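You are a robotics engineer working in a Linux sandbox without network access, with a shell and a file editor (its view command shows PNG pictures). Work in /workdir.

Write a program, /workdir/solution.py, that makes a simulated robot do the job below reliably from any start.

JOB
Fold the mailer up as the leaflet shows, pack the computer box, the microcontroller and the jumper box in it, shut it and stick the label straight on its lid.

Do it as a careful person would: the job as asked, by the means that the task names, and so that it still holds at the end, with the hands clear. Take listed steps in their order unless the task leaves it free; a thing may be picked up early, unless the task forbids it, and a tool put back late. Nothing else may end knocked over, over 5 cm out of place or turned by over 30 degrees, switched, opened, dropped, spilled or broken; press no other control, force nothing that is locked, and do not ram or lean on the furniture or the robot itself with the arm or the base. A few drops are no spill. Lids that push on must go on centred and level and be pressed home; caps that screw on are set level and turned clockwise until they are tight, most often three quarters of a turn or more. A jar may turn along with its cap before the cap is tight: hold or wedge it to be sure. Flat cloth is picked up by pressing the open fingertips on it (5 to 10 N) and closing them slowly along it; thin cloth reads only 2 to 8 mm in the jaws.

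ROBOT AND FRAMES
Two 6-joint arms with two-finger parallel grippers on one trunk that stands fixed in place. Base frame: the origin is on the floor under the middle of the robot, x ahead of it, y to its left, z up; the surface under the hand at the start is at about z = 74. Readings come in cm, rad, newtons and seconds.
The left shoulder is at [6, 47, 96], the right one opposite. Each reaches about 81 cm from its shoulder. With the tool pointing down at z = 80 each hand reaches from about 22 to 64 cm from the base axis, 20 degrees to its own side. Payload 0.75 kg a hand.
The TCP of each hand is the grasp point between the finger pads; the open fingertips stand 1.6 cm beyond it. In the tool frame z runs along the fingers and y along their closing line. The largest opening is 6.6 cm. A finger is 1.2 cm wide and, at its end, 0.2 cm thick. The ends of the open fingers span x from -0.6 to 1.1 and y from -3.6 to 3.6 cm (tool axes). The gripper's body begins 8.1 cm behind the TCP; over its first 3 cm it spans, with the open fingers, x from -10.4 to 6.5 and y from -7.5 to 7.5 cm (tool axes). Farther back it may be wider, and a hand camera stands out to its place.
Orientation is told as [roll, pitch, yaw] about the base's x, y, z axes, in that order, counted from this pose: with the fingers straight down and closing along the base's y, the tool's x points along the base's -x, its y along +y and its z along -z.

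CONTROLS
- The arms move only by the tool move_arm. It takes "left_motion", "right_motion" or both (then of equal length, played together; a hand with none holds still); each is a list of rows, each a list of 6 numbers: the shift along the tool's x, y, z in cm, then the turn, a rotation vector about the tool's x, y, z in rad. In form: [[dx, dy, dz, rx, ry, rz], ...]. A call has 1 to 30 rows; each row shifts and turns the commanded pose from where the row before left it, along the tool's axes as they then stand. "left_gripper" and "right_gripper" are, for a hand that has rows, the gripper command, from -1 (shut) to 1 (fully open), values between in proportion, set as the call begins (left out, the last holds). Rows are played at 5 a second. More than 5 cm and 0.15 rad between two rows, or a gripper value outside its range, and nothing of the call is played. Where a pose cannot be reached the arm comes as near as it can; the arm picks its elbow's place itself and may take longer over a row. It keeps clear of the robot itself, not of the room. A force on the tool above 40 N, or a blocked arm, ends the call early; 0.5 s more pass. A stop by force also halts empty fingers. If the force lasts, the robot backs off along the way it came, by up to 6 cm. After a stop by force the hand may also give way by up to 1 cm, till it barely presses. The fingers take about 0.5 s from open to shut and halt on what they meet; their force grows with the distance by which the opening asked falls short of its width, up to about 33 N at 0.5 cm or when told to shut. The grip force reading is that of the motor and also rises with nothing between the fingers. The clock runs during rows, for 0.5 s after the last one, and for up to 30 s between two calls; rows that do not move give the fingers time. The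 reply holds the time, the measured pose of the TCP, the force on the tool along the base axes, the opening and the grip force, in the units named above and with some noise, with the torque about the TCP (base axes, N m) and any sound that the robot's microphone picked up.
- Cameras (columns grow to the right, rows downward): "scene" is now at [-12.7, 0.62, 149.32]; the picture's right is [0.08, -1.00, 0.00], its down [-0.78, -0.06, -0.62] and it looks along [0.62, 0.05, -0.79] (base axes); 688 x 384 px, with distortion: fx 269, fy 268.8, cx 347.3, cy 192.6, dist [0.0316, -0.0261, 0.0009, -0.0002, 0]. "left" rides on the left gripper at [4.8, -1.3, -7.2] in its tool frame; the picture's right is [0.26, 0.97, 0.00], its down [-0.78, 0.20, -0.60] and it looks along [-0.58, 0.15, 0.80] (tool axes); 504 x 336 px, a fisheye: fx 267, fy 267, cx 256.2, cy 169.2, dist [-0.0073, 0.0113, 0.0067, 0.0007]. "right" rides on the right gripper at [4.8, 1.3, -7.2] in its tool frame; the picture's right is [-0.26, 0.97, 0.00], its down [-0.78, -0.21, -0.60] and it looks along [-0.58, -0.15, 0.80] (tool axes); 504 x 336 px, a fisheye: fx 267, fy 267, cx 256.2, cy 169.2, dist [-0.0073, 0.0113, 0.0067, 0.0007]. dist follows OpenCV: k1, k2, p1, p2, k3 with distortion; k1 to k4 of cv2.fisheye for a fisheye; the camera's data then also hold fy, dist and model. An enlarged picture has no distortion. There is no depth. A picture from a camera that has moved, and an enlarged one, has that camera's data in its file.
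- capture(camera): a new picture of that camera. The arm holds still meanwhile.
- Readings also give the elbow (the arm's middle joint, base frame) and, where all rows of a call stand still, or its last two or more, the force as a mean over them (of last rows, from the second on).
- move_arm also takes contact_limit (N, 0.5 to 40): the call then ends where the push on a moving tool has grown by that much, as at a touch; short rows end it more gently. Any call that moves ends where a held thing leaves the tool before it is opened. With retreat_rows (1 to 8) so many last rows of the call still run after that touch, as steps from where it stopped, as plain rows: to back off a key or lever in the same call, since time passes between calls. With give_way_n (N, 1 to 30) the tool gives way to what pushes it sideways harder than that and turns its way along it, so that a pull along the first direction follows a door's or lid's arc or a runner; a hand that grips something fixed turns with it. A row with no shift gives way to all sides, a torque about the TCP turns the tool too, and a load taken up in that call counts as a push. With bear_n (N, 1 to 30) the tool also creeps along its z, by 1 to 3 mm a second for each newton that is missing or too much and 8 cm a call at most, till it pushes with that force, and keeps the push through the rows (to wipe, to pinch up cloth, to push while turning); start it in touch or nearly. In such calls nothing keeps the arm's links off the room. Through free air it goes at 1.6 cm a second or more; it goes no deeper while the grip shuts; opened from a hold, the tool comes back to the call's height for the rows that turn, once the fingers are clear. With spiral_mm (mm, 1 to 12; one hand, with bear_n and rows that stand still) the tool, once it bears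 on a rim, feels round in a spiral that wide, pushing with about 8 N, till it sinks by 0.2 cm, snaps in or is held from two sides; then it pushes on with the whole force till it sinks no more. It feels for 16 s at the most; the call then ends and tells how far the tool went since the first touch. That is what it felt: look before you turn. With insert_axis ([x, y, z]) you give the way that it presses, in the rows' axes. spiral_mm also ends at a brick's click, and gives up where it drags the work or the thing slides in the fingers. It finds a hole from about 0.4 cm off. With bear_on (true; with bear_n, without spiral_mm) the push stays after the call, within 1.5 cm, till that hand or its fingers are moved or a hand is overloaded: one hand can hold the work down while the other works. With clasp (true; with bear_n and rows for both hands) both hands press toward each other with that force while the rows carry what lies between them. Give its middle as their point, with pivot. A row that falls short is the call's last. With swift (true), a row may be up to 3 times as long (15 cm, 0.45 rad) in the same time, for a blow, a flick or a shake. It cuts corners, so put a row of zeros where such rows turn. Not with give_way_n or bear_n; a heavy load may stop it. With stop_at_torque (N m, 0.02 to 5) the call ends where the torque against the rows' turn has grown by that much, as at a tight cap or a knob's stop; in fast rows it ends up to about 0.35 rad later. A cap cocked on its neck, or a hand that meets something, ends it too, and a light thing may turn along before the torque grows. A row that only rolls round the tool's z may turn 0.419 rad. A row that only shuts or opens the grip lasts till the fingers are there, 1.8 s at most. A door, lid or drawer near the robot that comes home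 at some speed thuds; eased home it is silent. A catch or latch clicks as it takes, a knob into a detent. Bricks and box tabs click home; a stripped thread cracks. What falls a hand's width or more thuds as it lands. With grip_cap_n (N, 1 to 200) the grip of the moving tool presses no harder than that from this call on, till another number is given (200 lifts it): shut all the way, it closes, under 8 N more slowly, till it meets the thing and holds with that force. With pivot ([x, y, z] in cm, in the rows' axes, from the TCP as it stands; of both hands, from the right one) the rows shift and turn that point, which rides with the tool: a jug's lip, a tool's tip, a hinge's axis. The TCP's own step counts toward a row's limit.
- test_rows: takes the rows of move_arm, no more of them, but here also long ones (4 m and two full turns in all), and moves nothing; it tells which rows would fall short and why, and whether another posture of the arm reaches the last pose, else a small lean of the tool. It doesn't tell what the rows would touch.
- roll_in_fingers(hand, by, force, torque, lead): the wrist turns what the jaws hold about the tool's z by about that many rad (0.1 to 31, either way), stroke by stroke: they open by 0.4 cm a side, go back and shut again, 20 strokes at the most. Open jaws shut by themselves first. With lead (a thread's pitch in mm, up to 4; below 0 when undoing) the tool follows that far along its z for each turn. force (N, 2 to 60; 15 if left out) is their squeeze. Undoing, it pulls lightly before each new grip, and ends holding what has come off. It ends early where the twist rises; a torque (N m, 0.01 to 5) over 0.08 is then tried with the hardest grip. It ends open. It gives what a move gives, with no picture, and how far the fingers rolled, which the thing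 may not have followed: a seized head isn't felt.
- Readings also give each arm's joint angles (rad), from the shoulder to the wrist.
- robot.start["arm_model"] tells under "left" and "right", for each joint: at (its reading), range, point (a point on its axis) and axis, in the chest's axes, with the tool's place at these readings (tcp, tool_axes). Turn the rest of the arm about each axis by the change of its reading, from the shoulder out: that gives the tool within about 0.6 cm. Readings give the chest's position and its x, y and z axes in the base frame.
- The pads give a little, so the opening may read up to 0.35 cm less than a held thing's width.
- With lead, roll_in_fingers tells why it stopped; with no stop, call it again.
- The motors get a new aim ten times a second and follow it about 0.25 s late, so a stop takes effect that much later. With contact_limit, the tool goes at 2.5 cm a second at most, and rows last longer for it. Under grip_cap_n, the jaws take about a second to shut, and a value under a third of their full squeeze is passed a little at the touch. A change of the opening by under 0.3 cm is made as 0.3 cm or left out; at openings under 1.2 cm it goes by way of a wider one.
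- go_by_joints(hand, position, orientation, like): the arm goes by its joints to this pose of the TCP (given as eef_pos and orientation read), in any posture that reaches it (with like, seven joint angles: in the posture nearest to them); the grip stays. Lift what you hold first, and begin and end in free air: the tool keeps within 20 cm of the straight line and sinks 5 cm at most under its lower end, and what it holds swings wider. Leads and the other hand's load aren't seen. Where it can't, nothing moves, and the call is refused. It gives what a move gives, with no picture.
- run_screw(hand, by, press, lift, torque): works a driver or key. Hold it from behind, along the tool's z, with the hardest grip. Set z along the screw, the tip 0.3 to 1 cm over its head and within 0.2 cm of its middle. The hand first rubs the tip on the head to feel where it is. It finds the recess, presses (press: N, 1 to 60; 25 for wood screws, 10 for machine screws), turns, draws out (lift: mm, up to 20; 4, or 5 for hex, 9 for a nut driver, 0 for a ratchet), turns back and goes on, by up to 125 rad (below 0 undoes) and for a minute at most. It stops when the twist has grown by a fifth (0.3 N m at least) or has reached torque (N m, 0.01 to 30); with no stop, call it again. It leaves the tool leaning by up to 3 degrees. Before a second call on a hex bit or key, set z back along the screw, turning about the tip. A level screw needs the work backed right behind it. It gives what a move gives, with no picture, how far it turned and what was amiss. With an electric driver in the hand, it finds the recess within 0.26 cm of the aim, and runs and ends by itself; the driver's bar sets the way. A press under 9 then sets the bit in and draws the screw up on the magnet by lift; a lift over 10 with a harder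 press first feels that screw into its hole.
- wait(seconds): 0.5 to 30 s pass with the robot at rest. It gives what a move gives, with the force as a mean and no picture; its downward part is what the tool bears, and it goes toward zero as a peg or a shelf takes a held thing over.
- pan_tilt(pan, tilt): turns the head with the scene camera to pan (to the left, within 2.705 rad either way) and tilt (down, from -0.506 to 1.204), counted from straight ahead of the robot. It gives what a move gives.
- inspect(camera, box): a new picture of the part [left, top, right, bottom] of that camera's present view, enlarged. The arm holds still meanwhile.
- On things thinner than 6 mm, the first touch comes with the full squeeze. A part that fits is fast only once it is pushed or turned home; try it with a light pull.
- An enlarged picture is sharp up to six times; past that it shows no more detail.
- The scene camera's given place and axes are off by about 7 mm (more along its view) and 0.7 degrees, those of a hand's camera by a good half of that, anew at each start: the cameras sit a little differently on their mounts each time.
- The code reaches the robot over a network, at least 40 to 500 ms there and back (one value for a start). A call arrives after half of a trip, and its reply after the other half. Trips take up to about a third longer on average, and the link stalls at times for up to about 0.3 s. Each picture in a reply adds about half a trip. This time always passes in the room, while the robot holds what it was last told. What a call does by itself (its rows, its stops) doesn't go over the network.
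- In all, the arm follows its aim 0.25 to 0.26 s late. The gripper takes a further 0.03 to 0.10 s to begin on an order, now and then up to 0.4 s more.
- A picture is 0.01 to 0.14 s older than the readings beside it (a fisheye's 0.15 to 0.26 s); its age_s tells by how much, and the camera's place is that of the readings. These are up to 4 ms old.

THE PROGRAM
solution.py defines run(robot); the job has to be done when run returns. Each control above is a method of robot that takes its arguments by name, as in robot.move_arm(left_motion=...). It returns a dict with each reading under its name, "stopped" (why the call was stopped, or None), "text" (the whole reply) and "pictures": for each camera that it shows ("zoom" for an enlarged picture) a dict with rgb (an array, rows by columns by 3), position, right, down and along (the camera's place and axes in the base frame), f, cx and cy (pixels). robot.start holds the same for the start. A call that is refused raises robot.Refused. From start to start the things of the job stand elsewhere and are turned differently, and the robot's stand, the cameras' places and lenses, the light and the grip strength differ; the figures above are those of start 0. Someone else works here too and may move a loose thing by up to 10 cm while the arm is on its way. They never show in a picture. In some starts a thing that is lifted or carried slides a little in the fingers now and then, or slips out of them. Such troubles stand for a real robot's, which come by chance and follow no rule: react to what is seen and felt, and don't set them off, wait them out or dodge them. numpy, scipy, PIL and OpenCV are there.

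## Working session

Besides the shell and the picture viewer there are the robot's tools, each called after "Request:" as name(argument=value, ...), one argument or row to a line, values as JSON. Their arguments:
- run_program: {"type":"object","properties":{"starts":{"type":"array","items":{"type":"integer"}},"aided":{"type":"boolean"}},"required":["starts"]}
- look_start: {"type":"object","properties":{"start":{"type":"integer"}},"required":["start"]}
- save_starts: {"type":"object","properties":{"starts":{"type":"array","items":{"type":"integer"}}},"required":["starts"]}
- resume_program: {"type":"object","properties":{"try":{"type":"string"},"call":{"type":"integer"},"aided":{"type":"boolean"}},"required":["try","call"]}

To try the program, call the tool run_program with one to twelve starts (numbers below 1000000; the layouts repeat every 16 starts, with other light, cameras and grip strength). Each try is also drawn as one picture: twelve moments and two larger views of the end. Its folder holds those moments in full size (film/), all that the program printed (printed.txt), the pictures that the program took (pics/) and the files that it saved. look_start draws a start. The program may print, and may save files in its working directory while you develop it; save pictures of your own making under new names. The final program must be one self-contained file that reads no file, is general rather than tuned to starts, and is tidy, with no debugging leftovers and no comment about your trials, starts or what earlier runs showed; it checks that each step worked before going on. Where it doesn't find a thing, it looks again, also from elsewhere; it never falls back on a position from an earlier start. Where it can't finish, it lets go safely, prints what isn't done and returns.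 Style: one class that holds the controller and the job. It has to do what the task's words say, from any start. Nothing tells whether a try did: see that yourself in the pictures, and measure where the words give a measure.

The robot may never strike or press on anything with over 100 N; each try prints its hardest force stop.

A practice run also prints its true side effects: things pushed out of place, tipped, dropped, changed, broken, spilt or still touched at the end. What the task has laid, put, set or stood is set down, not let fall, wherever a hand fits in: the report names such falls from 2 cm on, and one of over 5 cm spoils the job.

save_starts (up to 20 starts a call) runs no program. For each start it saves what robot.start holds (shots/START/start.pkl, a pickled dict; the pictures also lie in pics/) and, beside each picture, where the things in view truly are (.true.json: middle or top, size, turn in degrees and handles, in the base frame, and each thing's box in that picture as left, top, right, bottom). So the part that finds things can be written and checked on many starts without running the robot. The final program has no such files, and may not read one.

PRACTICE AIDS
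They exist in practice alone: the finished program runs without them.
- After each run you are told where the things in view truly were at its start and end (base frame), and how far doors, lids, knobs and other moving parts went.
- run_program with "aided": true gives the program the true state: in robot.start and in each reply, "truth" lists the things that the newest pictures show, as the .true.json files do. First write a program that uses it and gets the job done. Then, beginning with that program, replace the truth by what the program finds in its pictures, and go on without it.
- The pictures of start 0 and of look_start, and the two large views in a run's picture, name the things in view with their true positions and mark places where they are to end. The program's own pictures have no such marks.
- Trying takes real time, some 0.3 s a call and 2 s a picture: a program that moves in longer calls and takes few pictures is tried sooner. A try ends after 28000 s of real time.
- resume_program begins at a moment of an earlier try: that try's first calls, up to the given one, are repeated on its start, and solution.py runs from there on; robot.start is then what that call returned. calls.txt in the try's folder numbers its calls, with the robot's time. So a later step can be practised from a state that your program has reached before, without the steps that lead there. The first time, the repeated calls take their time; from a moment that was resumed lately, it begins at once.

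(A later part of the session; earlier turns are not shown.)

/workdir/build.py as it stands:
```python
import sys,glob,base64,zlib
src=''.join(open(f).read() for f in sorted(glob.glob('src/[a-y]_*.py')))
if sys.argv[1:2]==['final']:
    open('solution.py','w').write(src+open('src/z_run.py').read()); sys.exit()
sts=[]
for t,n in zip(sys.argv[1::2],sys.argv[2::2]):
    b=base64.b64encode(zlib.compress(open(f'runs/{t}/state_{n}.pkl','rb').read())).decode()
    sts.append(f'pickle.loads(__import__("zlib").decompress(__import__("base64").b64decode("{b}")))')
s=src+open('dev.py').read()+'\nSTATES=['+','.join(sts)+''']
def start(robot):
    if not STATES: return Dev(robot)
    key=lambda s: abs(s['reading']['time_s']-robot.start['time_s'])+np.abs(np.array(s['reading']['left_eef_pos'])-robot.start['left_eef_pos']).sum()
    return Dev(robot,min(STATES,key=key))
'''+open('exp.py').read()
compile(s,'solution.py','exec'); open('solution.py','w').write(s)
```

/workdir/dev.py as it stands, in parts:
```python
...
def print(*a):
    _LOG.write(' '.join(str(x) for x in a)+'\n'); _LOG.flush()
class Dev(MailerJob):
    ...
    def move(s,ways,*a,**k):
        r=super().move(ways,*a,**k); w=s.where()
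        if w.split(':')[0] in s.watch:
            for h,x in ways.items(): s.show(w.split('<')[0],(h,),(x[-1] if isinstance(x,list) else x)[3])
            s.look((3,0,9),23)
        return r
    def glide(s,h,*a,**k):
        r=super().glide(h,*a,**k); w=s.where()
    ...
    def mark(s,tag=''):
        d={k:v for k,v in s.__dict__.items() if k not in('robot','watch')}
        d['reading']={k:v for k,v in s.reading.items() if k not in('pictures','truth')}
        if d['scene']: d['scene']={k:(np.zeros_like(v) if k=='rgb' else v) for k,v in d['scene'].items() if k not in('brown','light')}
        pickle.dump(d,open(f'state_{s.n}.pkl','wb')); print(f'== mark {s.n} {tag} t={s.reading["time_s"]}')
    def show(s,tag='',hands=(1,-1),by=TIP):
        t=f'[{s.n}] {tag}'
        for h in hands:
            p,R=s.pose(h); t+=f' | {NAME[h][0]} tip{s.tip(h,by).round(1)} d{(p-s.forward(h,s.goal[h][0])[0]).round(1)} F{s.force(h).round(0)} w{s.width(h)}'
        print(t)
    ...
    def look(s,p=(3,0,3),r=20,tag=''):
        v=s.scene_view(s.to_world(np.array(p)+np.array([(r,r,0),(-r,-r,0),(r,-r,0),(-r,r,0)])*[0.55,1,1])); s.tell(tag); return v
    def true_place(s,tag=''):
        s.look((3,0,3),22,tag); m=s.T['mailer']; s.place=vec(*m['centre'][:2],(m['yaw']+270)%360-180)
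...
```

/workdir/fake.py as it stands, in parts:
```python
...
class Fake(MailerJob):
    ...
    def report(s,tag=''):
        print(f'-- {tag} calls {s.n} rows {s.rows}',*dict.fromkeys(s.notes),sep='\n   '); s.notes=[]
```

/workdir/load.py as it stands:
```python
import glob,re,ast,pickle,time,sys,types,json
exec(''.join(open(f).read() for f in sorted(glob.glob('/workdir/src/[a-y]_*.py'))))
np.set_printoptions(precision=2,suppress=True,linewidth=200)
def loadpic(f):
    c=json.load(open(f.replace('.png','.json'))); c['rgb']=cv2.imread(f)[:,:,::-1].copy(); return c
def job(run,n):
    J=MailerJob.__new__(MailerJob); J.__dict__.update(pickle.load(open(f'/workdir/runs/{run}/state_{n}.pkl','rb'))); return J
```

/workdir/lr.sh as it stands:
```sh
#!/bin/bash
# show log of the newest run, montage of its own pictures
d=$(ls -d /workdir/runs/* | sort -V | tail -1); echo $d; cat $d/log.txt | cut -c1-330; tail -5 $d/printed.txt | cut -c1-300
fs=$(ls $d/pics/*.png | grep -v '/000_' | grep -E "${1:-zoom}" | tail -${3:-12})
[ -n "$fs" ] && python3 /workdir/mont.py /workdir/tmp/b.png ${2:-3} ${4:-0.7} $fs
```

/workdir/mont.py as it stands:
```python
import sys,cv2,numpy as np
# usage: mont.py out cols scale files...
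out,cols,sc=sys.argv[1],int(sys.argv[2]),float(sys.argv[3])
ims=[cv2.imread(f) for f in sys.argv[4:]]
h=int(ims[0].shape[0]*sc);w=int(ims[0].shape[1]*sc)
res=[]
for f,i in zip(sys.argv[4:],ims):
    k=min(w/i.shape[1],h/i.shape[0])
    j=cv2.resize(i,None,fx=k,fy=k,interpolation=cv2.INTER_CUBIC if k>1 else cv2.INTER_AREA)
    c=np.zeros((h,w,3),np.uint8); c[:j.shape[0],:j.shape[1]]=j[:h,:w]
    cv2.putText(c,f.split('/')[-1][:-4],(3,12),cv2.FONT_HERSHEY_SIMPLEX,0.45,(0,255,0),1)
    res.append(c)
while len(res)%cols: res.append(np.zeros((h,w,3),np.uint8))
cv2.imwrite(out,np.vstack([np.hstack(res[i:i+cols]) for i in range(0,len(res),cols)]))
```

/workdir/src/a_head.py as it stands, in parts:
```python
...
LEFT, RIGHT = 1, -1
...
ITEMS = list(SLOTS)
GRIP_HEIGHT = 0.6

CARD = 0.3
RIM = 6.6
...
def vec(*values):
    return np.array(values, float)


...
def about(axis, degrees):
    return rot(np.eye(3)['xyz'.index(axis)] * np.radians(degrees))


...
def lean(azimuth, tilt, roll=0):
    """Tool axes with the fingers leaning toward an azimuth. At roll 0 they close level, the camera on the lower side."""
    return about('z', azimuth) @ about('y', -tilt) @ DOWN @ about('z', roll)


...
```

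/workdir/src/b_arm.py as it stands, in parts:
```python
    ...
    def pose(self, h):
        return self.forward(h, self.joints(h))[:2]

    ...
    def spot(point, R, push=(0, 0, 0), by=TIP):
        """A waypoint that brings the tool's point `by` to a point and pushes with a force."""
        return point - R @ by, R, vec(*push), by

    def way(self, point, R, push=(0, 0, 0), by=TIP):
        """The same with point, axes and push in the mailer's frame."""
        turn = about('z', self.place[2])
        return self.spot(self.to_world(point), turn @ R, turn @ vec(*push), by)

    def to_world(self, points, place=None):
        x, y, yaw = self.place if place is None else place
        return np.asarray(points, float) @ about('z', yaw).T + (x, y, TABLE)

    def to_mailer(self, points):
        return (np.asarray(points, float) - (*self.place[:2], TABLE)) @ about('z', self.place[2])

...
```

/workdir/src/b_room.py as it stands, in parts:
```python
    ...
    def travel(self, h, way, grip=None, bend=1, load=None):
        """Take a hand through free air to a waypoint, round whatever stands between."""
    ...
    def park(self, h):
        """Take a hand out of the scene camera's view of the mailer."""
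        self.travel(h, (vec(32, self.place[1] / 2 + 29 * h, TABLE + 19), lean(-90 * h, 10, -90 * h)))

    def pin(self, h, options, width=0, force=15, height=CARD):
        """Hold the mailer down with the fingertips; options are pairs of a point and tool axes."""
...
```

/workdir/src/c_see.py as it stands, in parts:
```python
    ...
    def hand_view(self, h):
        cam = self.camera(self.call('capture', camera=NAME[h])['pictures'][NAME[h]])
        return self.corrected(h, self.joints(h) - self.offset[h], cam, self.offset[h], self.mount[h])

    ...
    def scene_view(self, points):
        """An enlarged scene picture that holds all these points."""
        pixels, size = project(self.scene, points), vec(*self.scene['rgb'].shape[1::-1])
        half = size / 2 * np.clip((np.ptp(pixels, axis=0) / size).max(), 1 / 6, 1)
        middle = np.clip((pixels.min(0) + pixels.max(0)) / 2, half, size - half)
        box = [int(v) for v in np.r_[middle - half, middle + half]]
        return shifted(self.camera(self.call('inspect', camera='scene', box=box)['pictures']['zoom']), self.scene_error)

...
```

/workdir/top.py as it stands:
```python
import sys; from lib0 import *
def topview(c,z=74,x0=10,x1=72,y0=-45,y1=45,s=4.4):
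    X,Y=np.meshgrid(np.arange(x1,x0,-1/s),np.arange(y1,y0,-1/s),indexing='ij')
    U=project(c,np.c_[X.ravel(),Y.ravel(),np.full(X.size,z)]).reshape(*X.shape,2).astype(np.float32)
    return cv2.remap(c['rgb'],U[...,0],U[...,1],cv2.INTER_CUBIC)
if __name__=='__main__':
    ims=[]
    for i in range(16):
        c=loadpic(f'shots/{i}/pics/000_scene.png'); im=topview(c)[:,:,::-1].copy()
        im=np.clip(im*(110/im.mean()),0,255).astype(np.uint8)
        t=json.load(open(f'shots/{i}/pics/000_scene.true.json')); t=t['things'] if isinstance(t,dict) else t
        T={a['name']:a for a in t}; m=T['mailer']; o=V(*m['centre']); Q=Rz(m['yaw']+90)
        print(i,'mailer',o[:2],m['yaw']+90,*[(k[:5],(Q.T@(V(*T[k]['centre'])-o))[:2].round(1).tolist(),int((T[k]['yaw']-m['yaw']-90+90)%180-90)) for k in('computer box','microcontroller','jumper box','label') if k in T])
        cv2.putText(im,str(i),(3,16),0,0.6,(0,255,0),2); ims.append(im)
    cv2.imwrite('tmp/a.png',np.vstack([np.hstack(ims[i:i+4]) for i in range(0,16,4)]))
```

View /workdir/tmp/b.png

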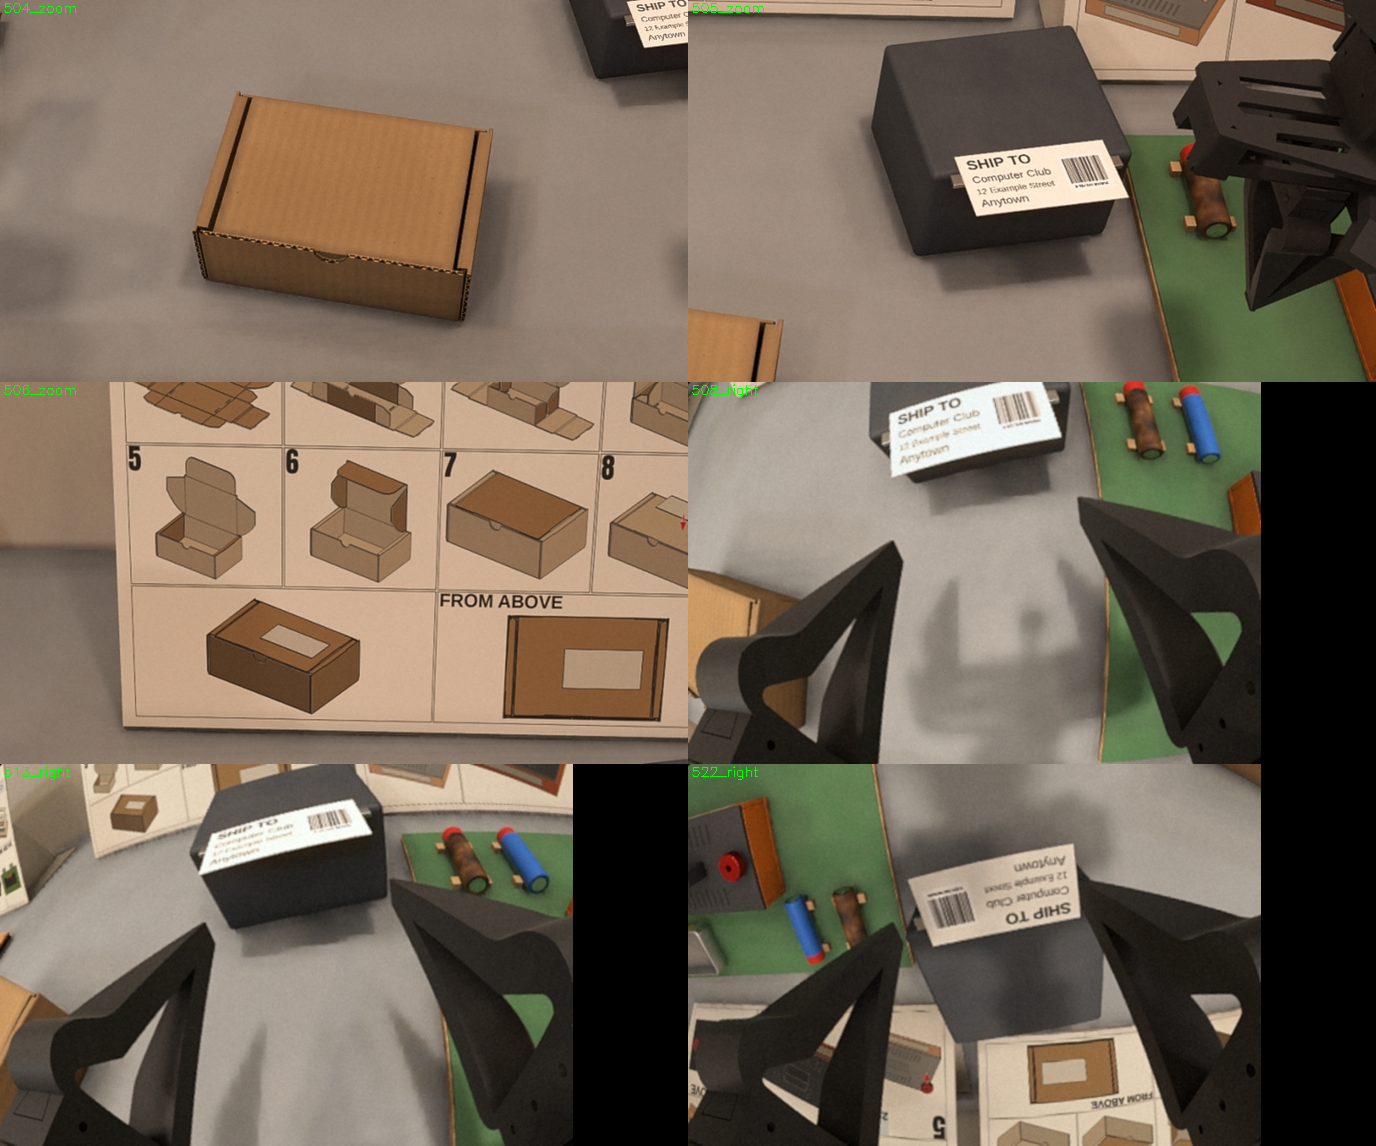

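```bash
cd /workdir; cat > t13.py <<'E'
from t8 import *
allk={}
for i in range(16):
    T={}
    for cam in ('scene','left','right'):
        t=json.load(open(f'shots/{i}/pics/000_{cam}.true.json')); t=t['things'] if isinstance(t,dict) else t
        T.update({a['name']:a for a in t})
    L=T['label']; print(i,'label',L['centre'][:2],L['yaw'],'M',T['mailer']['centre'][:2],[(k[:12],*a['centre'][:2],a.get('foot_top_z',[0,0])[1]) for k,a in T.items() if not k.startswith(('mailer','label')) and k not in ITEMS])
s=pickle.load(open('/workdir/runs/067_start3/state_434.pkl','rb'))
for k,a in s['T'].items():
    if not k.startswith('mailer'): print(k,a.get('centre'),a.get('size'),a.get('yaw'),a.get('foot_top_z'))
E
python3 t13.py | cut -c1-420; python3 top.py >/dev/null
```

```text
0 label [41.1, -26.2] -89.0 M [29.5, -3.5] []
1 label [48.8, -32.9] -89.0 M [34.2, -3.4] []
2 label [42.2, -17.6] -82.0 M [32.1, 2.5] [('brown spacer', 44.5, 42.0, 75.6)]
3 label [47.9, -23.3] -80.0 M [34.5, -0.3] []
4 label [42.7, -17.6] -83.0 M [28.7, 8.8] [('white frame ', 33.5, 42.0, 75.6), ('sheet rest', 39.0, 42.0, 75.2)]
5 label [41.7, -18.4] -89.0 M [27.0, 8.5] []
6 label [48.1, -22.2] -84.0 M [35.8, 6.2] [('white frame ', 38.5, 37.0, 75.6)]
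7 label [39.8, -16.7] -95.0 M [30.6, 3.9] []
8 label [41.1, -27.3] -85.0 M [32.7, -8.4] [('scorched cel', 47.0, -40.1, 76.9), ('red thumb nu', 37.5, -47.8, 79.9)]
9 label [47.4, -18.1] -85.0 M [32.7, 7.8] []
10 label [43.7, -17.4] -85.0 M [27.0, 6.2] []
11 label [43.3, -18.3] -84.0 M [28.1, 12.4] []
12 label [43.5, -33.3] -87.0 M [30.0, -12.3] [('scorched cel', 47.0, -45.1, 76.9), ('red thumb nu', 37.5, -52.8, 79.9), ('cell', 47.0, -50.1, 76.9)]
13 label [48.6, -16.9] -90.0 M [34.6, 10.3] []
14 label [41.2, -11.2] -90.0 M [29.9, 13.1] [('brown spacer', 44.5, 47.0, 75.6), ('sheet rest', 39.0, 47.0, 75.2)]
15 label [46.2, -22.4] -81.0 M [33.6, -1.4] []
computer box [35.2, 3.6, 75.1] [8.8, 5.7, 1.7] -10.0 [74.3, 76.0]
microcontroller [33.7, -2.3, 75.1] [6.2, 3.0, 1.6] 170.0 [74.3, 75.9]
jumper box [35.5, 3.5, 76.8] [7.6, 4.0, 1.6] -9.0 [76.0, 77.6]
label [47.9, -23.3, 81.6] [8.8, 4.4, 0.0] -80.0 [81.5, 81.6]
white frame sheet [38.5, 37.0, 75.4] [15.4, 7.8, 0.4] -92.0 [75.2, 75.6]
label feeder [53.9, -22.2, 77.7] [12.0, 11.8, 7.5] -80.0 [74.0, 81.5]
sheet rest [44.0, 37.0, 74.6] [12.4, 19.2, 1.2] -90.0 [74.0, 75.2]
red thumb nut [42.5, -42.8, 79.3] [2.2, 2.2, 1.2] -90.0 [78.7, 79.9]
brass thumb nut [33.5, 49.2, 75.4] [1.6, 1.6, 1.2] 90.0 [74.8, 76.0]
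brown spacer sheet [49.5, 37.0, 75.4] [15.4, 7.8, 0.4] -91.0 [75.2, 75.6]
battery case lid [42.5, -49.0, 79.7] [15.0, 8.4, 2.8] -90.0 [78.3, 81.1]
```

View /workdir/tmp/a.png

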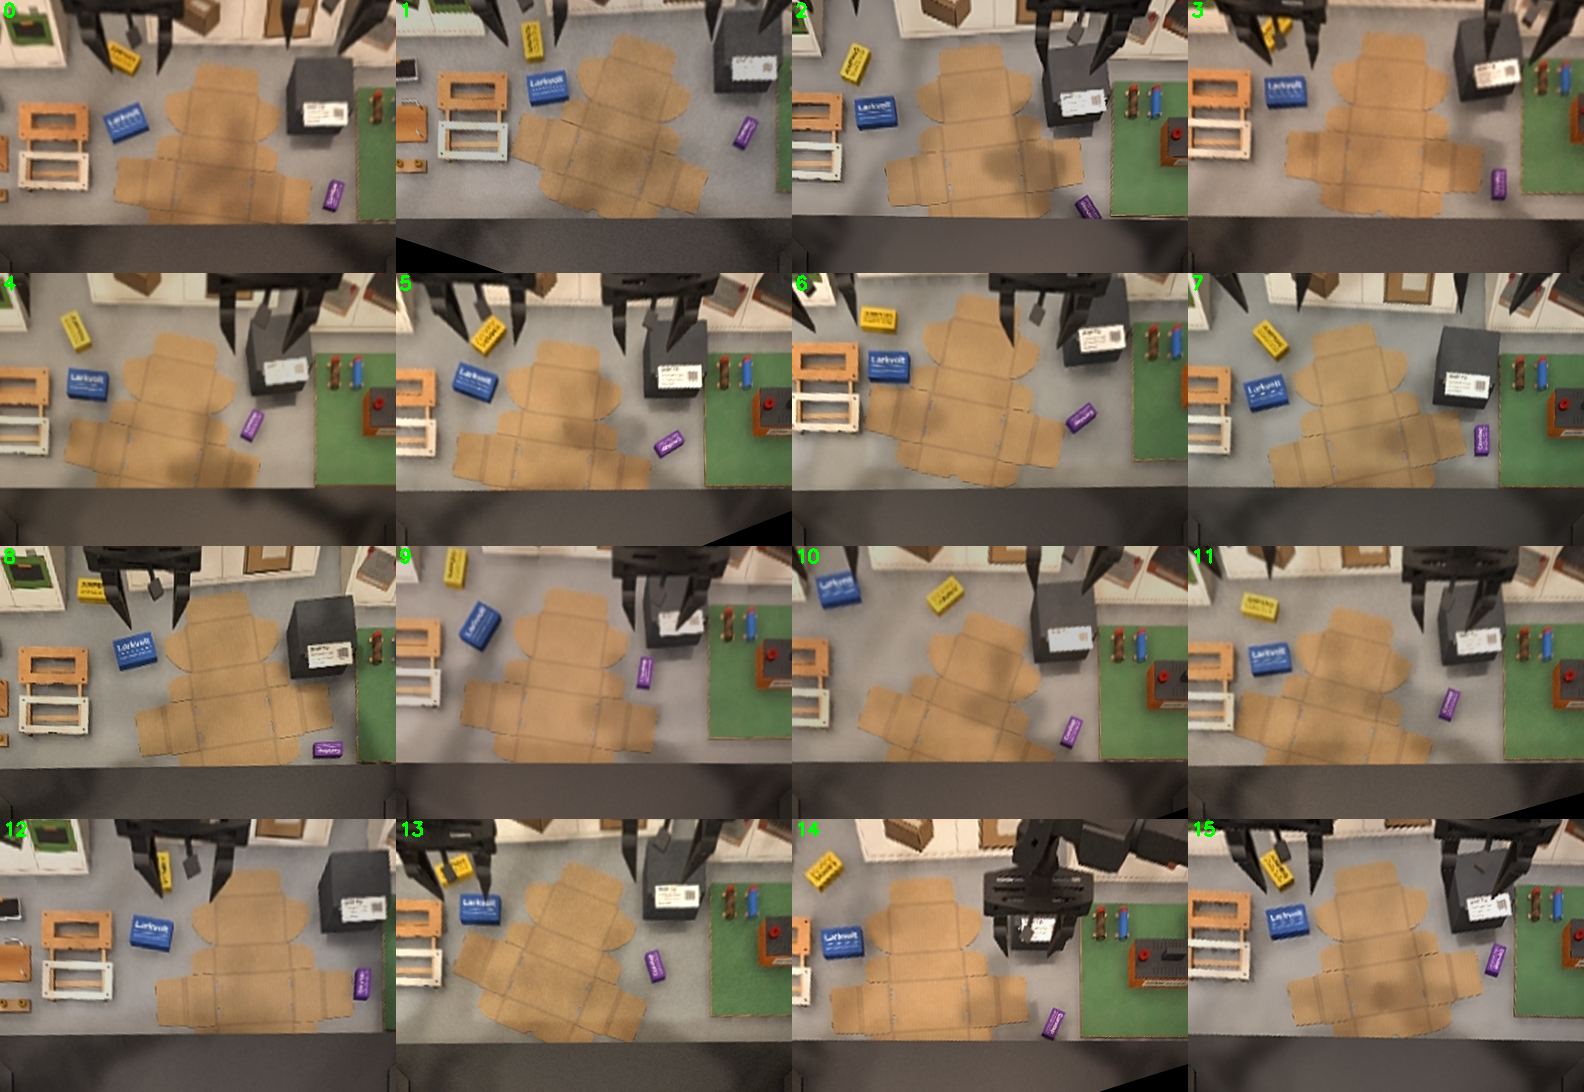

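```bash
cd /workdir
cat > src/i_label.py <<'E'

    # ---- labelling ----

    def push_back(self, distance):
        """Slide the shut mailer away from the robot, to make room for a hand that comes in flat."""
        def at(x, z):
            return self.way((x, 0, z), lean(0, 18, 0), by=vec(-0.15, 0, 1.6))

        self.travel(LEFT, at(-7.3, 9), 6.6)
        self.move({LEFT: at(-7, 4)})
        self.move({LEFT: at(distance - 5.8, 4)}, speed=5)
        self.move({LEFT: [at(distance - 7.3, 4), at(distance - 7.3, 9)]})
        self.place[:2] = self.to_world((distance, 0, 0))[:2]

    def peel_label(self):
        """Take the label by the middle of its free edge and draw it off the feeder."""
        x, y, z, yaw = self.things['label']
        turn = about('z', yaw + 90)

        def at(ahead, up=0):
            return self.spot(vec(x, y, z) + turn @ vec(ahead - LABEL_GRIP, 0, up), turn @ lean(0, 70, 90), by=vec(0.35, 0, 1.5))

        self.travel(RIGHT, at(-4, 1), 2.6)
        self.move({RIGHT: [at(-2), at(0)]}, speed=4, rest=1)
        self.move({RIGHT: at(0)}, rest=4, grip={RIGHT: 0}, grip_cap_n=200)
        self.move({RIGHT: [at(-1, 0.6), at(-2.5, 1.2)]}, speed=2, carrying=True)
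        self.move({RIGHT: at(-5, 4)}, speed=5, carrying=True)
        del self.things['label']
E
python3 - <<'E'
s=open('/workdir/src/a_head.py').read()
s=s.replace("GRIP_HEIGHT = 0.6\n","GRIP_HEIGHT = 0.6\nLABEL_GRIP = 1.0\n")
open('/workdir/src/a_head.py','w').write(s)
s=open('/workdir/dev.py').read()
s=s.replace("s.look((3,0,9),23)\n        return r\n    def glide","s.peek()\n        return r\n    def peek(s): s.look((3,0,9),23)\n    def glide")
open('/workdir/dev.py','w').write(s)
E
cat > exp.py <<'E'
@guarded
def run(c):
    c.watch=('peel_label',)
    c.push_back(6); c.park(1); c.true_place(); c.mark('back')
    def peek():
        c.scene_view(c.pose(-1)[0]+np.array([(9,9,0),(-5,-9,0)])); a=c.T['label']; print('    ',a['centre'],a['yaw'],a['tilt'],a['foot_top_z'],a['size'],c.T['label feeder']['centre'])
    c.peek=peek
    c.peel_label(); c.hand_view(-1)
    R=lean(0,66,90)
    c.travel(-1,c.way((-1,-2,11),R,by=vec(.35,0,1.5))); c.show(); peek()
    c.travel(1,c.way((1,11,11),lean(-90,62,180)),6.6); c.hand_view(1); c.hand_view(-1); c.mark('hover')
E
python3 build.py 067_start3 434
cat > t11.py <<'E'
from fake import *
c=Fake('067_start3',434); c.things={k:v for k,v in c.things.items() if k not in ITEMS}
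try:
    c.push_back(6); c.park(1); c.peel_label()
    c.travel(-1,c.way((-1,-2,11),lean(0,66,90),by=vec(.35,0,1.5))); print(c.goal[-1])
    c.move({-1:c.way((-1,-2,7),lean(0,66,90),by=vec(.35,0,1.5))})
    c.travel(1,c.way((1,11,11),lean(-90,62,180)),6.6)
except Setback as e: print(e)
c.report()
E
python3 t11.py
```

```text
(array([ 1.3 ,  0.84,  1.36, -1.28,  1.25, -2.58]), array([0., 0., 0.]))
--  calls 14 rows 120
   peel_label:1059 h-1 [('label', 0.1)]
   peel_label:1060 h-1 [('label', 0.0)]
```

Request:
resume_program(
  try="067_start3",
  call=434,
  aided=true,
)

```text
start 3: the program ran to its end; ended at 789 s after 20 calls; force stops 0; side effects: parcel label is still touched; picture: runs/069_start3/film.png
truly, at the start (base frame, cm): mailer middle [34.5, -0.3, 74.1], turned -94.0 degrees; computer box middle [49.2, 21.6, 74.8], turned -86.0 degrees; mailer inside top [34.9, -0.3, 74.3], turned -94.0 degrees; microcontroller middle [29.3, -25.9, 74.8], turned 1.0 degrees; jumper box middle [62.8, 24.2, 74.8], turned -38.0 degrees; label middle [47.9, -23.3, 81.6], turned -80.0 degrees; mailer left wall top middle [35.7, 15.2, 74.1], turned to 0.0 degrees (shut 90.0, open 0.0); mailer left outer wall middle [35.4, 11.7, 74.1], turned to -0.0 degrees (shut 90.0, open 0.0); mailer left inner wall middle [35.9, 18.6, 74.1], turned to 0.0 degrees (shut 90.0, open 0.0); mailer left back ear middle [44.0, 10.0, 74.1], turned to 0.0 degrees (shut 90.0, open 0.0); mailer left front ear middle [26.7, 11.4, 74.1], turned to -0.0 degrees (shut 90.0, open 0.0); mailer right inner wall middle [33.1, -19.1, 74.1], turned to 0.0 degrees (shut 90.0, open 0.0); mailer right wall top middle [33.4, -15.7, 74.1], turned to 0.0 degrees (shut 90.0,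 open 0.0); mailer right outer wall middle [33.6, -12.2, 74.1], turned to -0.0 degrees (shut 90.0, open 0.0); mailer left lid wing middle [52.7, 8.4, 74.1], turned to 0.0 degrees (shut 90.0, open 0.0); mailer back wall middle [43.3, -0.9, 74.1], turned to -0.0 degrees (shut 90.0, open 0.0)
truly, at the end (base frame, cm): mailer inside top [36.5, 9.2, 74.3], turned -107.0 degrees; label middle [40.9, -2.9, 87.7], turned -137.0 degrees; label feeder middle [42.2, -6.2, 81.4], turned -137.0 degrees; mailer right wall top middle [33.6, 1.3, 80.4], turned to 93.3 degrees (shut 90.0, open 0.0); mailer right lid wing middle [34.1, 2.3, 77.9], turned to 97.7 degrees (shut 90.0, open 0.0); mailer right outer wall middle [33.5, 1.0, 77.3], turned to 90.4 degrees (shut 90.0, open 0.0); mailer right inner wall middle [33.7, 1.6, 77.3], turned to 86.0 degrees (shut 90.0, open 0.0); mailer lid middle [36.2, 9.3, 80.2], turned to 91.4 degrees (shut 90.0, open 0.0); mailer back wall middle [41.5, 7.7, 77.3], turned to 90.8 degrees (shut 90.0, open 0.0); mailer left wall top middle [38.7, 17.5, 80.4], turned to 91.5 degrees (shut 90.0, open 0.0); mailer tuck flap middle [31.0, 11.0, 77.2], turned to 88.2 degrees (shut 90.0, open 0.0); mailer front wall middle [30.8, 11.1, 77.3], turned to 89.6 degrees (shut 90.0, open 0.0); white frame sheet middle [38.5, 37.0, 75.4], turned -92.0 degrees; mailer left outer wall middle [38.8, 17.8, 77.3], turned to 89.6 degrees (shut 90.0, open 0.0); mailer left lid wing middle [38.6, 16.7, 77.9], turned to 89.0 degrees (shut 90.0, open 0.0); mailer left inner wall middle [38.6, 17.1, 77.3], turned to 87.8 degrees (shut 90.0, open 0.0)
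truly, parts that move: mailer left wall top turns from 90 (shut) to 0 (open) degrees: 0 at the start, 0 to 91.6 on the way, 91.5 at the end; mailer left outer wall turns from 90 (shut) to 0 (open) degrees: -0 at the start, -0 to 89.6 on the way, 89.6 at the end; mailer left inner wall turns from 90 (shut) to 0 (open) degrees: 0 at the start, 0 to 87.8 on the way, 87.8 at the end; mailer left back ear turns from 90 (shut) to 0 (open) degrees: 0 at the start, 0 to 0 on the way, 0 at the end; mailer left front ear turns from 90 (shut) to 0 (open) degrees: -0 at the start, -0 to 89.5 on the way, 89.5 at the end; mailer right inner wall turns from 90 (shut) to 0 (open) degrees: 0 at the start, 0 to 86 on the way, 86 at the end; mailer right wall top turns from 90 (shut) to 0 (open) degrees: 0 at the start, 0 to 93.6 on the way, 93.3 at the end; mailer right outer wall turns from 90 (shut) to 0 (open) degrees: -0 at the start, -0 to 90.4 on the way, 90.4 at the end
```

```bash
cd /workdir; ./lr.sh 'zoom|right|left' 3 9 0.75
```

```text
/workdir/runs/069_start3
       M [40.3, 0.6] -10.0  {}
== mark 442 back t=770.0
[445] peel_label:1058 | r tip[ 10.8 -22.7   7.6] d[ 0.  -0.2  0.1] F[-2. -1.  2.] w2.6
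     [47.9, -23.3, 81.6] -80.0 0 [81.5, 81.6] [8.8, 4.4, 0.0] [53.9, -22.2, 77.7]
[447] peel_label:1059 | r tip[ 10.8 -22.7   7.6] d[ 0.1 -0.1  0.1] F[-6. -2.  2.] w0.32
     [47.9, -23.3, 81.6] -80.0 0 [81.5, 81.6] [8.8, 4.4, 0.0] [53.9, -22.2, 77.7]
[449] peel_label:1060 | r tip[  8.6 -24.    7.9] d[ 0.2 -0.6 -0.8] F[ 10.   4. -16.] w0.32
     [45.6, -24.2, 81.9] -80.0 1 [81.8, 81.9] [8.8, 4.4, 0.0] [51.5, -23.1, 77.9]
[451] peel_label:1061 | r tip[  6.3 -24.9  10.5] d[ 0.2 -0.6 -1. ] F[  9.   3. -18.] w0.08
     [43.1, -24.7, 84.2] -80.0 14 [83.6, 84.7] [8.8, 4.4, 0.0] [48.1, -23.8, 79.0]
Traceback (most recent call last):
  File "solution.py", line 1129, in run
    try: f(start(robot))
         ~^^^^^^^^^^^^^^
  File "solution.py", line 1147, in run
    c.travel(-1,c.way((-1,-2,11),R,by=vec(.35,0,1.5))); c.show(); peek()
    ~~~~~~~~^^^^^^^^^^^^^^^^^^^^^^^^^^^^^^^^^^^^^^^^^^
  File "solution.py", line 488, in travel
    raise Setback(f'the {NAME[h]} hand did not get to {way[0].round(1)}')
<run_path>.Setback: the right hand did not get to [37.6 -1.3 85.6]
```

View /workdir/tmp/b.png

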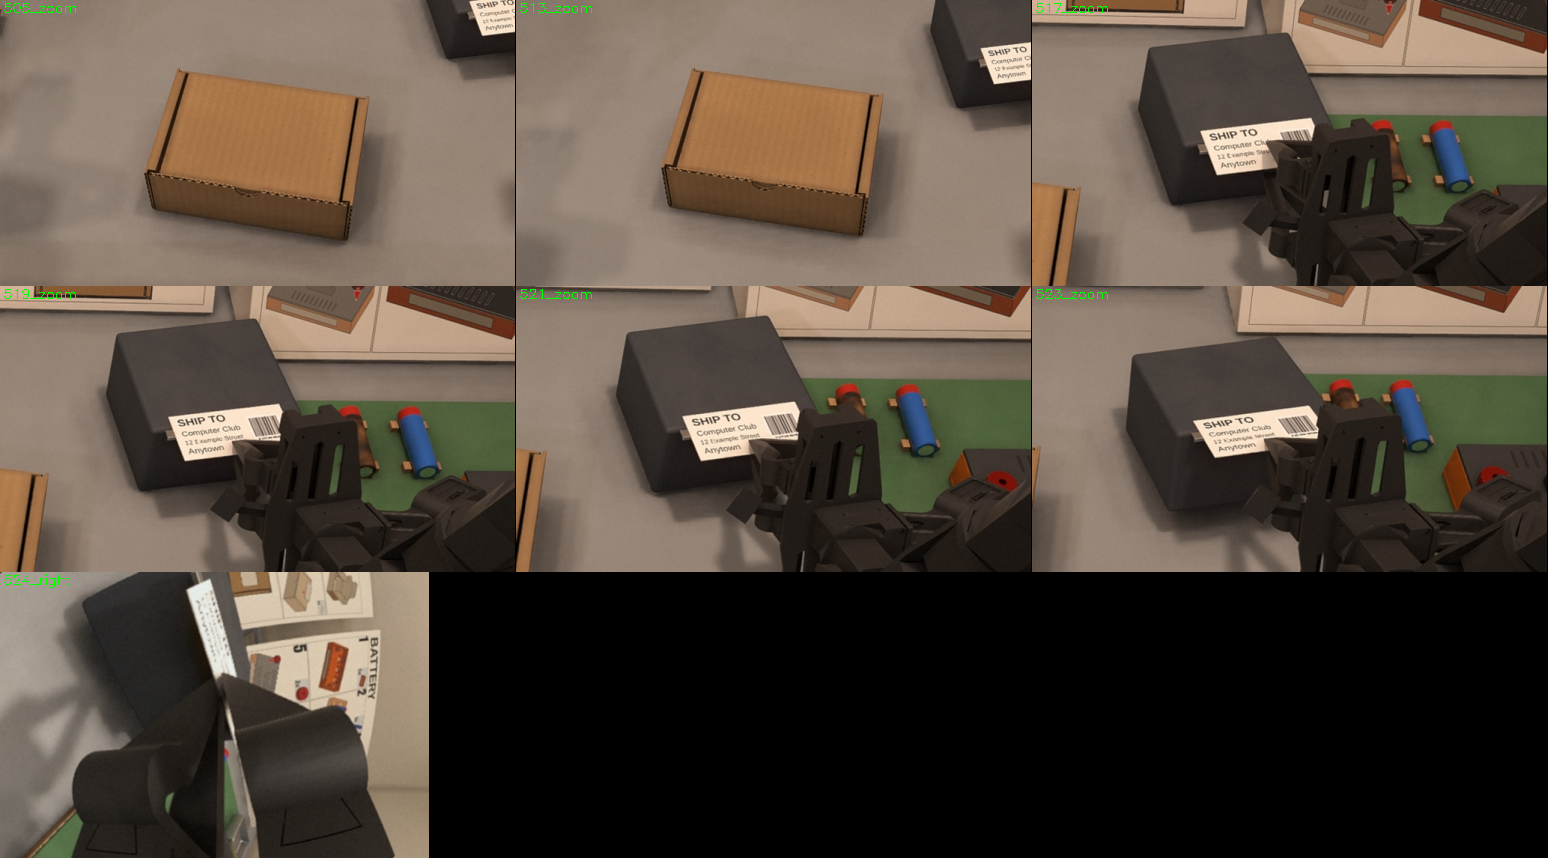

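```bash
cd /workdir; python3 - <<'E'
import cv2,numpy as np,glob
def crop(f,x0,y0,x1,y1,s): return cv2.resize(cv2.imread(f)[y0:y1,x0:x1],None,fx=s,fy=s,interpolation=cv2.INTER_CUBIC)
g=lambda im: (255*(im/255.)**0.6).astype(np.uint8)
a=crop('runs/068_start3/pics/505_zoom.png',240,120,460,240,3.2); b=crop('runs/068_start3/pics/513_right.png',180,15,400,135,3.2)
c=crop('runs/069_start3/pics/524_right.png',160,0,380,240,3.2); d=crop('runs/068_start3/pics/508_right.png',170,0,390,120,3.2); e=crop('runs/069_start3/pics/519_zoom.png',200,130,420,250,3.2)
cv2.imwrite('tmp/a.png',g(np.vstack([np.hstack([a,b]),np.hstack([c,np.vstack([d,e])])])))
E
grep -n "heard\|thud" runs/069_start3/log.txt | head
```

```text
(no output)
```

View /workdir/tmp/a.png

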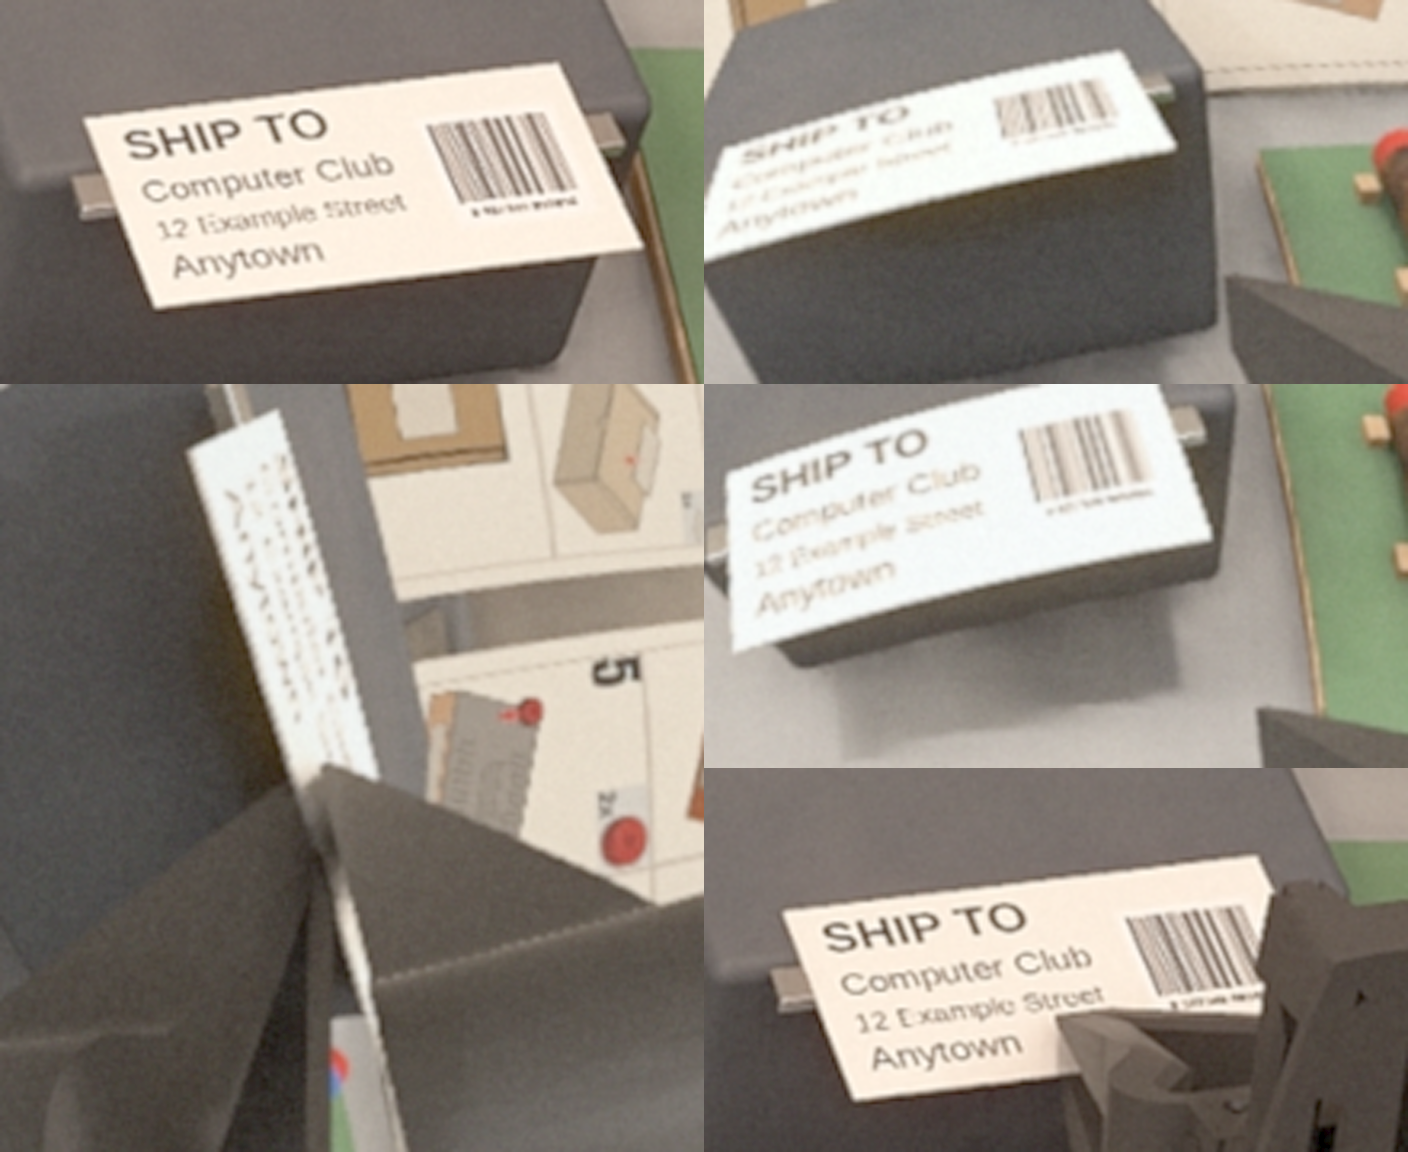

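```bash
cd /workdir; cat > exp.py <<'E'
@guarded
def run(c):
    x,y,z,yaw=c.things['label']; turn=about('z',yaw+90); L=vec(x,y,z)
    F=c.to_mailer(L+turn@vec(6,1.5,0))
    c.pin(1,[((F[0],F[1]),lean(-70,t,-90)) for t in (45,55)],0,20,7.5); c.show('pin',(1,)); c.mark('pinned')
    def rel():
        c.scene_view(c.pose(-1)[0]+np.array([(9,9,0),(-5,-9,0)])); a=c.T['label']; f=c.T['label feeder']
        d=vec(*a['centre'])-f['centre']; print('    ',d,a['yaw'],a['tilt'],a['foot_top_z'],a['size'],f['centre'],f['tilt'])
        return np.linalg.norm(d-(-6,-1.1,3.9))>0.35 or a['foot_top_z'][1]-a['foot_top_z'][0]>0.45
    def at(side,ahead=0,up=0,push=(0,0,0),roll=0):
        return c.spot(L+turn@vec(ahead-0.55,side,up),turn@about('x',roll)@lean(0,78,90),turn@vec(*push),vec(.35,0,1.5))
    for side,trials in ((-3.6,[(0,0,3),(0,0,7),(0,0,12),'roll',(-6,0,0),(-14,0,0),(0,0,-6)]),(0,[(-14,0,0),(-22,0,0),(0,0,14),(0,0,-10)])):
        c.travel(-1,at(side,-4,1),2.6); c.move({-1:[at(side,-2),at(side)]},speed=4,rest=1)
        c.move({-1:at(side)},rest=4,grip={-1:0},grip_cap_n=200); c.show('pinch',(-1,)); done=rel()
        for t in trials:
            if done: break
            c.move({-1:at(side,up=0.5,roll=-15) if t=='roll' else at(side,push=t)},rest=3,turn=0.3); c.show(str(t),(-1,)); done=rel()
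            if not done: c.move({-1:at(side)})
        if done:
            for a,u in ((-0.5,1),(-1,2.5),(-3,5)):
                c.move({-1:at(side,a,u)},speed=3,rest=1); c.show('off',(-1,)); rel()
            c.hand_view(-1); c.mark('off'); return
        c.move({-1:at(side)},grip={-1:2.6},rest=2); c.move({-1:at(side,-4)})
E
python3 build.py 069_start3 442
```

```text
(no output)
```

Request:
resume_program(
  try="069_start3",
  call=442,
  aided=true,
)

```text
start 3: the program ran to its end; ended at 770 s after 0 calls; force stops 0; side effects: none; picture: runs/070_start3/film.png
truly, at the start (base frame, cm): mailer middle [34.5, -0.3, 74.1], turned -94.0 degrees; computer box middle [49.2, 21.6, 74.8], turned -86.0 degrees; mailer inside top [34.9, -0.3, 74.3], turned -94.0 degrees; microcontroller middle [29.3, -25.9, 74.8], turned 1.0 degrees; jumper box middle [62.8, 24.2, 74.8], turned -38.0 degrees; label middle [47.9, -23.3, 81.6], turned -80.0 degrees; mailer left wall top middle [35.7, 15.2, 74.1], turned to 0.0 degrees (shut 90.0, open 0.0); mailer left outer wall middle [35.4, 11.7, 74.1], turned to -0.0 degrees (shut 90.0, open 0.0); mailer left inner wall middle [35.9, 18.6, 74.1], turned to 0.0 degrees (shut 90.0, open 0.0); mailer left back ear middle [44.0, 10.0, 74.1], turned to 0.0 degrees (shut 90.0, open 0.0); mailer left front ear middle [26.7, 11.4, 74.1], turned to -0.0 degrees (shut 90.0, open 0.0); mailer right inner wall middle [33.1, -19.1, 74.1], turned to 0.0 degrees (shut 90.0, open 0.0); mailer right wall top middle [33.4, -15.7, 74.1], turned to 0.0 degrees (shut 90.0, open 0.0); mailer right outer wall middle [33.6, -12.2, 74.1], turned to -0.0 degrees (shut 90.0, open 0.0); mailer left lid wing middle [52.7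, 8.4, 74.1], turned to 0.0 degrees (shut 90.0, open 0.0); mailer back wall middle [43.3, -0.9, 74.1], turned to -0.0 degrees (shut 90.0, open 0.0)
truly, at the end (base frame, cm): mailer middle [40.3, 0.6, 74.1], turned -100.0 degrees; label middle [47.9, -23.3, 81.6], turned -80.0 degrees; white frame sheet middle [38.5, 37.0, 75.4], turned -92.0 degrees; red thumb nut middle [42.5, -42.8, 79.3], turned -90.0 degrees; sheet rest middle [44.0, 37.0, 74.6], turned -90.0 degrees; mailer right wall top middle [38.9, -7.8, 80.4], turned to 93.5 degrees (shut 90.0, open 0.0); mailer left wall top middle [41.7, 9.0, 80.4], turned to 91.5 degrees (shut 90.0, open 0.0); brown spacer sheet middle [49.5, 37.0, 75.4], turned -91.0 degrees; brass thumb nut middle [33.5, 49.2, 75.4], turned 90.0 degrees; mailer right outer wall middle [38.9, -8.2, 77.3], turned to 89.6 degrees (shut 90.0, open 0.0); mailer right front ear middle [35.8, -7.3, 77.2], turned to 89.7 degrees (shut 90.0, open 0.0); battery case lid middle [42.5, -49.0, 79.7], turned -90.0 degrees; scorched cell middle [52.0, -35.1, 75.9], turned -90.0 degrees; mailer right inner wall middle [39.0, -7.4, 77.3], turned to 85.8 degrees (shut 90.0, open 0.0); mailer left outer wall middle [41.8, 9.3, 77.3], turned to 89.6 degrees (shut 90.0, open 0.0); mailer right lid wing middle [39.2, -6.7, 77.9], turned to 97.7 degrees (shut 90.0, open 0.0)
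truly, parts that move: mailer left wall top turns from 90 (shut) to 0 (open) degrees: 0 at the start, 0 to 91.6 on the way, 91.5 at the end; mailer left outer wall turns from 90 (shut) to 0 (open) degrees: -0 at the start, -0 to 89.6 on the way, 89.6 at the end; mailer left inner wall turns from 90 (shut) to 0 (open) degrees: 0 at the start, 0 to 87.8 on the way, 87.8 at the end; mailer left back ear turns from 90 (shut) to 0 (open) degrees: 0 at the start, 0 to 0 on the way, 0 at the end; mailer left front ear turns from 90 (shut) to 0 (open) degrees: -0 at the start, -0 to 89.5 on the way, 89.5 at the end; mailer right inner wall turns from 90 (shut) to 0 (open) degrees: 0 at the start, 0 to 85.8 on the way, 85.8 at the end; mailer right wall top turns from 90 (shut) to 0 (open) degrees: 0 at the start, 0 to 93.6 on the way, 93.5 at the end; mailer right outer wall turns from 90 (shut) to 0 (open) degrees: -0 at the start, -0 to 89.6 on the way, 89.6 at the end
```

```bash
cd /workdir; ./lr.sh 'zoom|right|left' 3 9 0.75
```

```text
/workdir/runs/070_start3
Traceback (most recent call last):
  File "solution.py", line 1129, in run
    try: f(start(robot))
         ~^^^^^^^^^^^^^^
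  File "solution.py", line 1142, in run
    c.pin(1,[((F[0],F[1]),lean(-70,t,-90)) for t in (45,55)],0,20,7.5); c.show('pin',(1,)); c.mark('pinned')
    ~~~~~^^^^^^^^^^^^^^^^^^^^^^^^^^^^^^^^^^^^^^^^^^^^^^^^^^^^^^^^^^^^^
  File "solution.py", line 499, in pin
    index = self.choose(h, [[self.way((*point, height + up), R) for up in (0, 5)] for point, R in options], width)
  File "solution.py", line 446, in choose
    raise Setback(f'the {NAME[h]} hand cannot reach {options[0][0][0].round(1)}')
<run_path>.Setback: the left hand cannot reach [ 53.6 -19.6  82.6]
```

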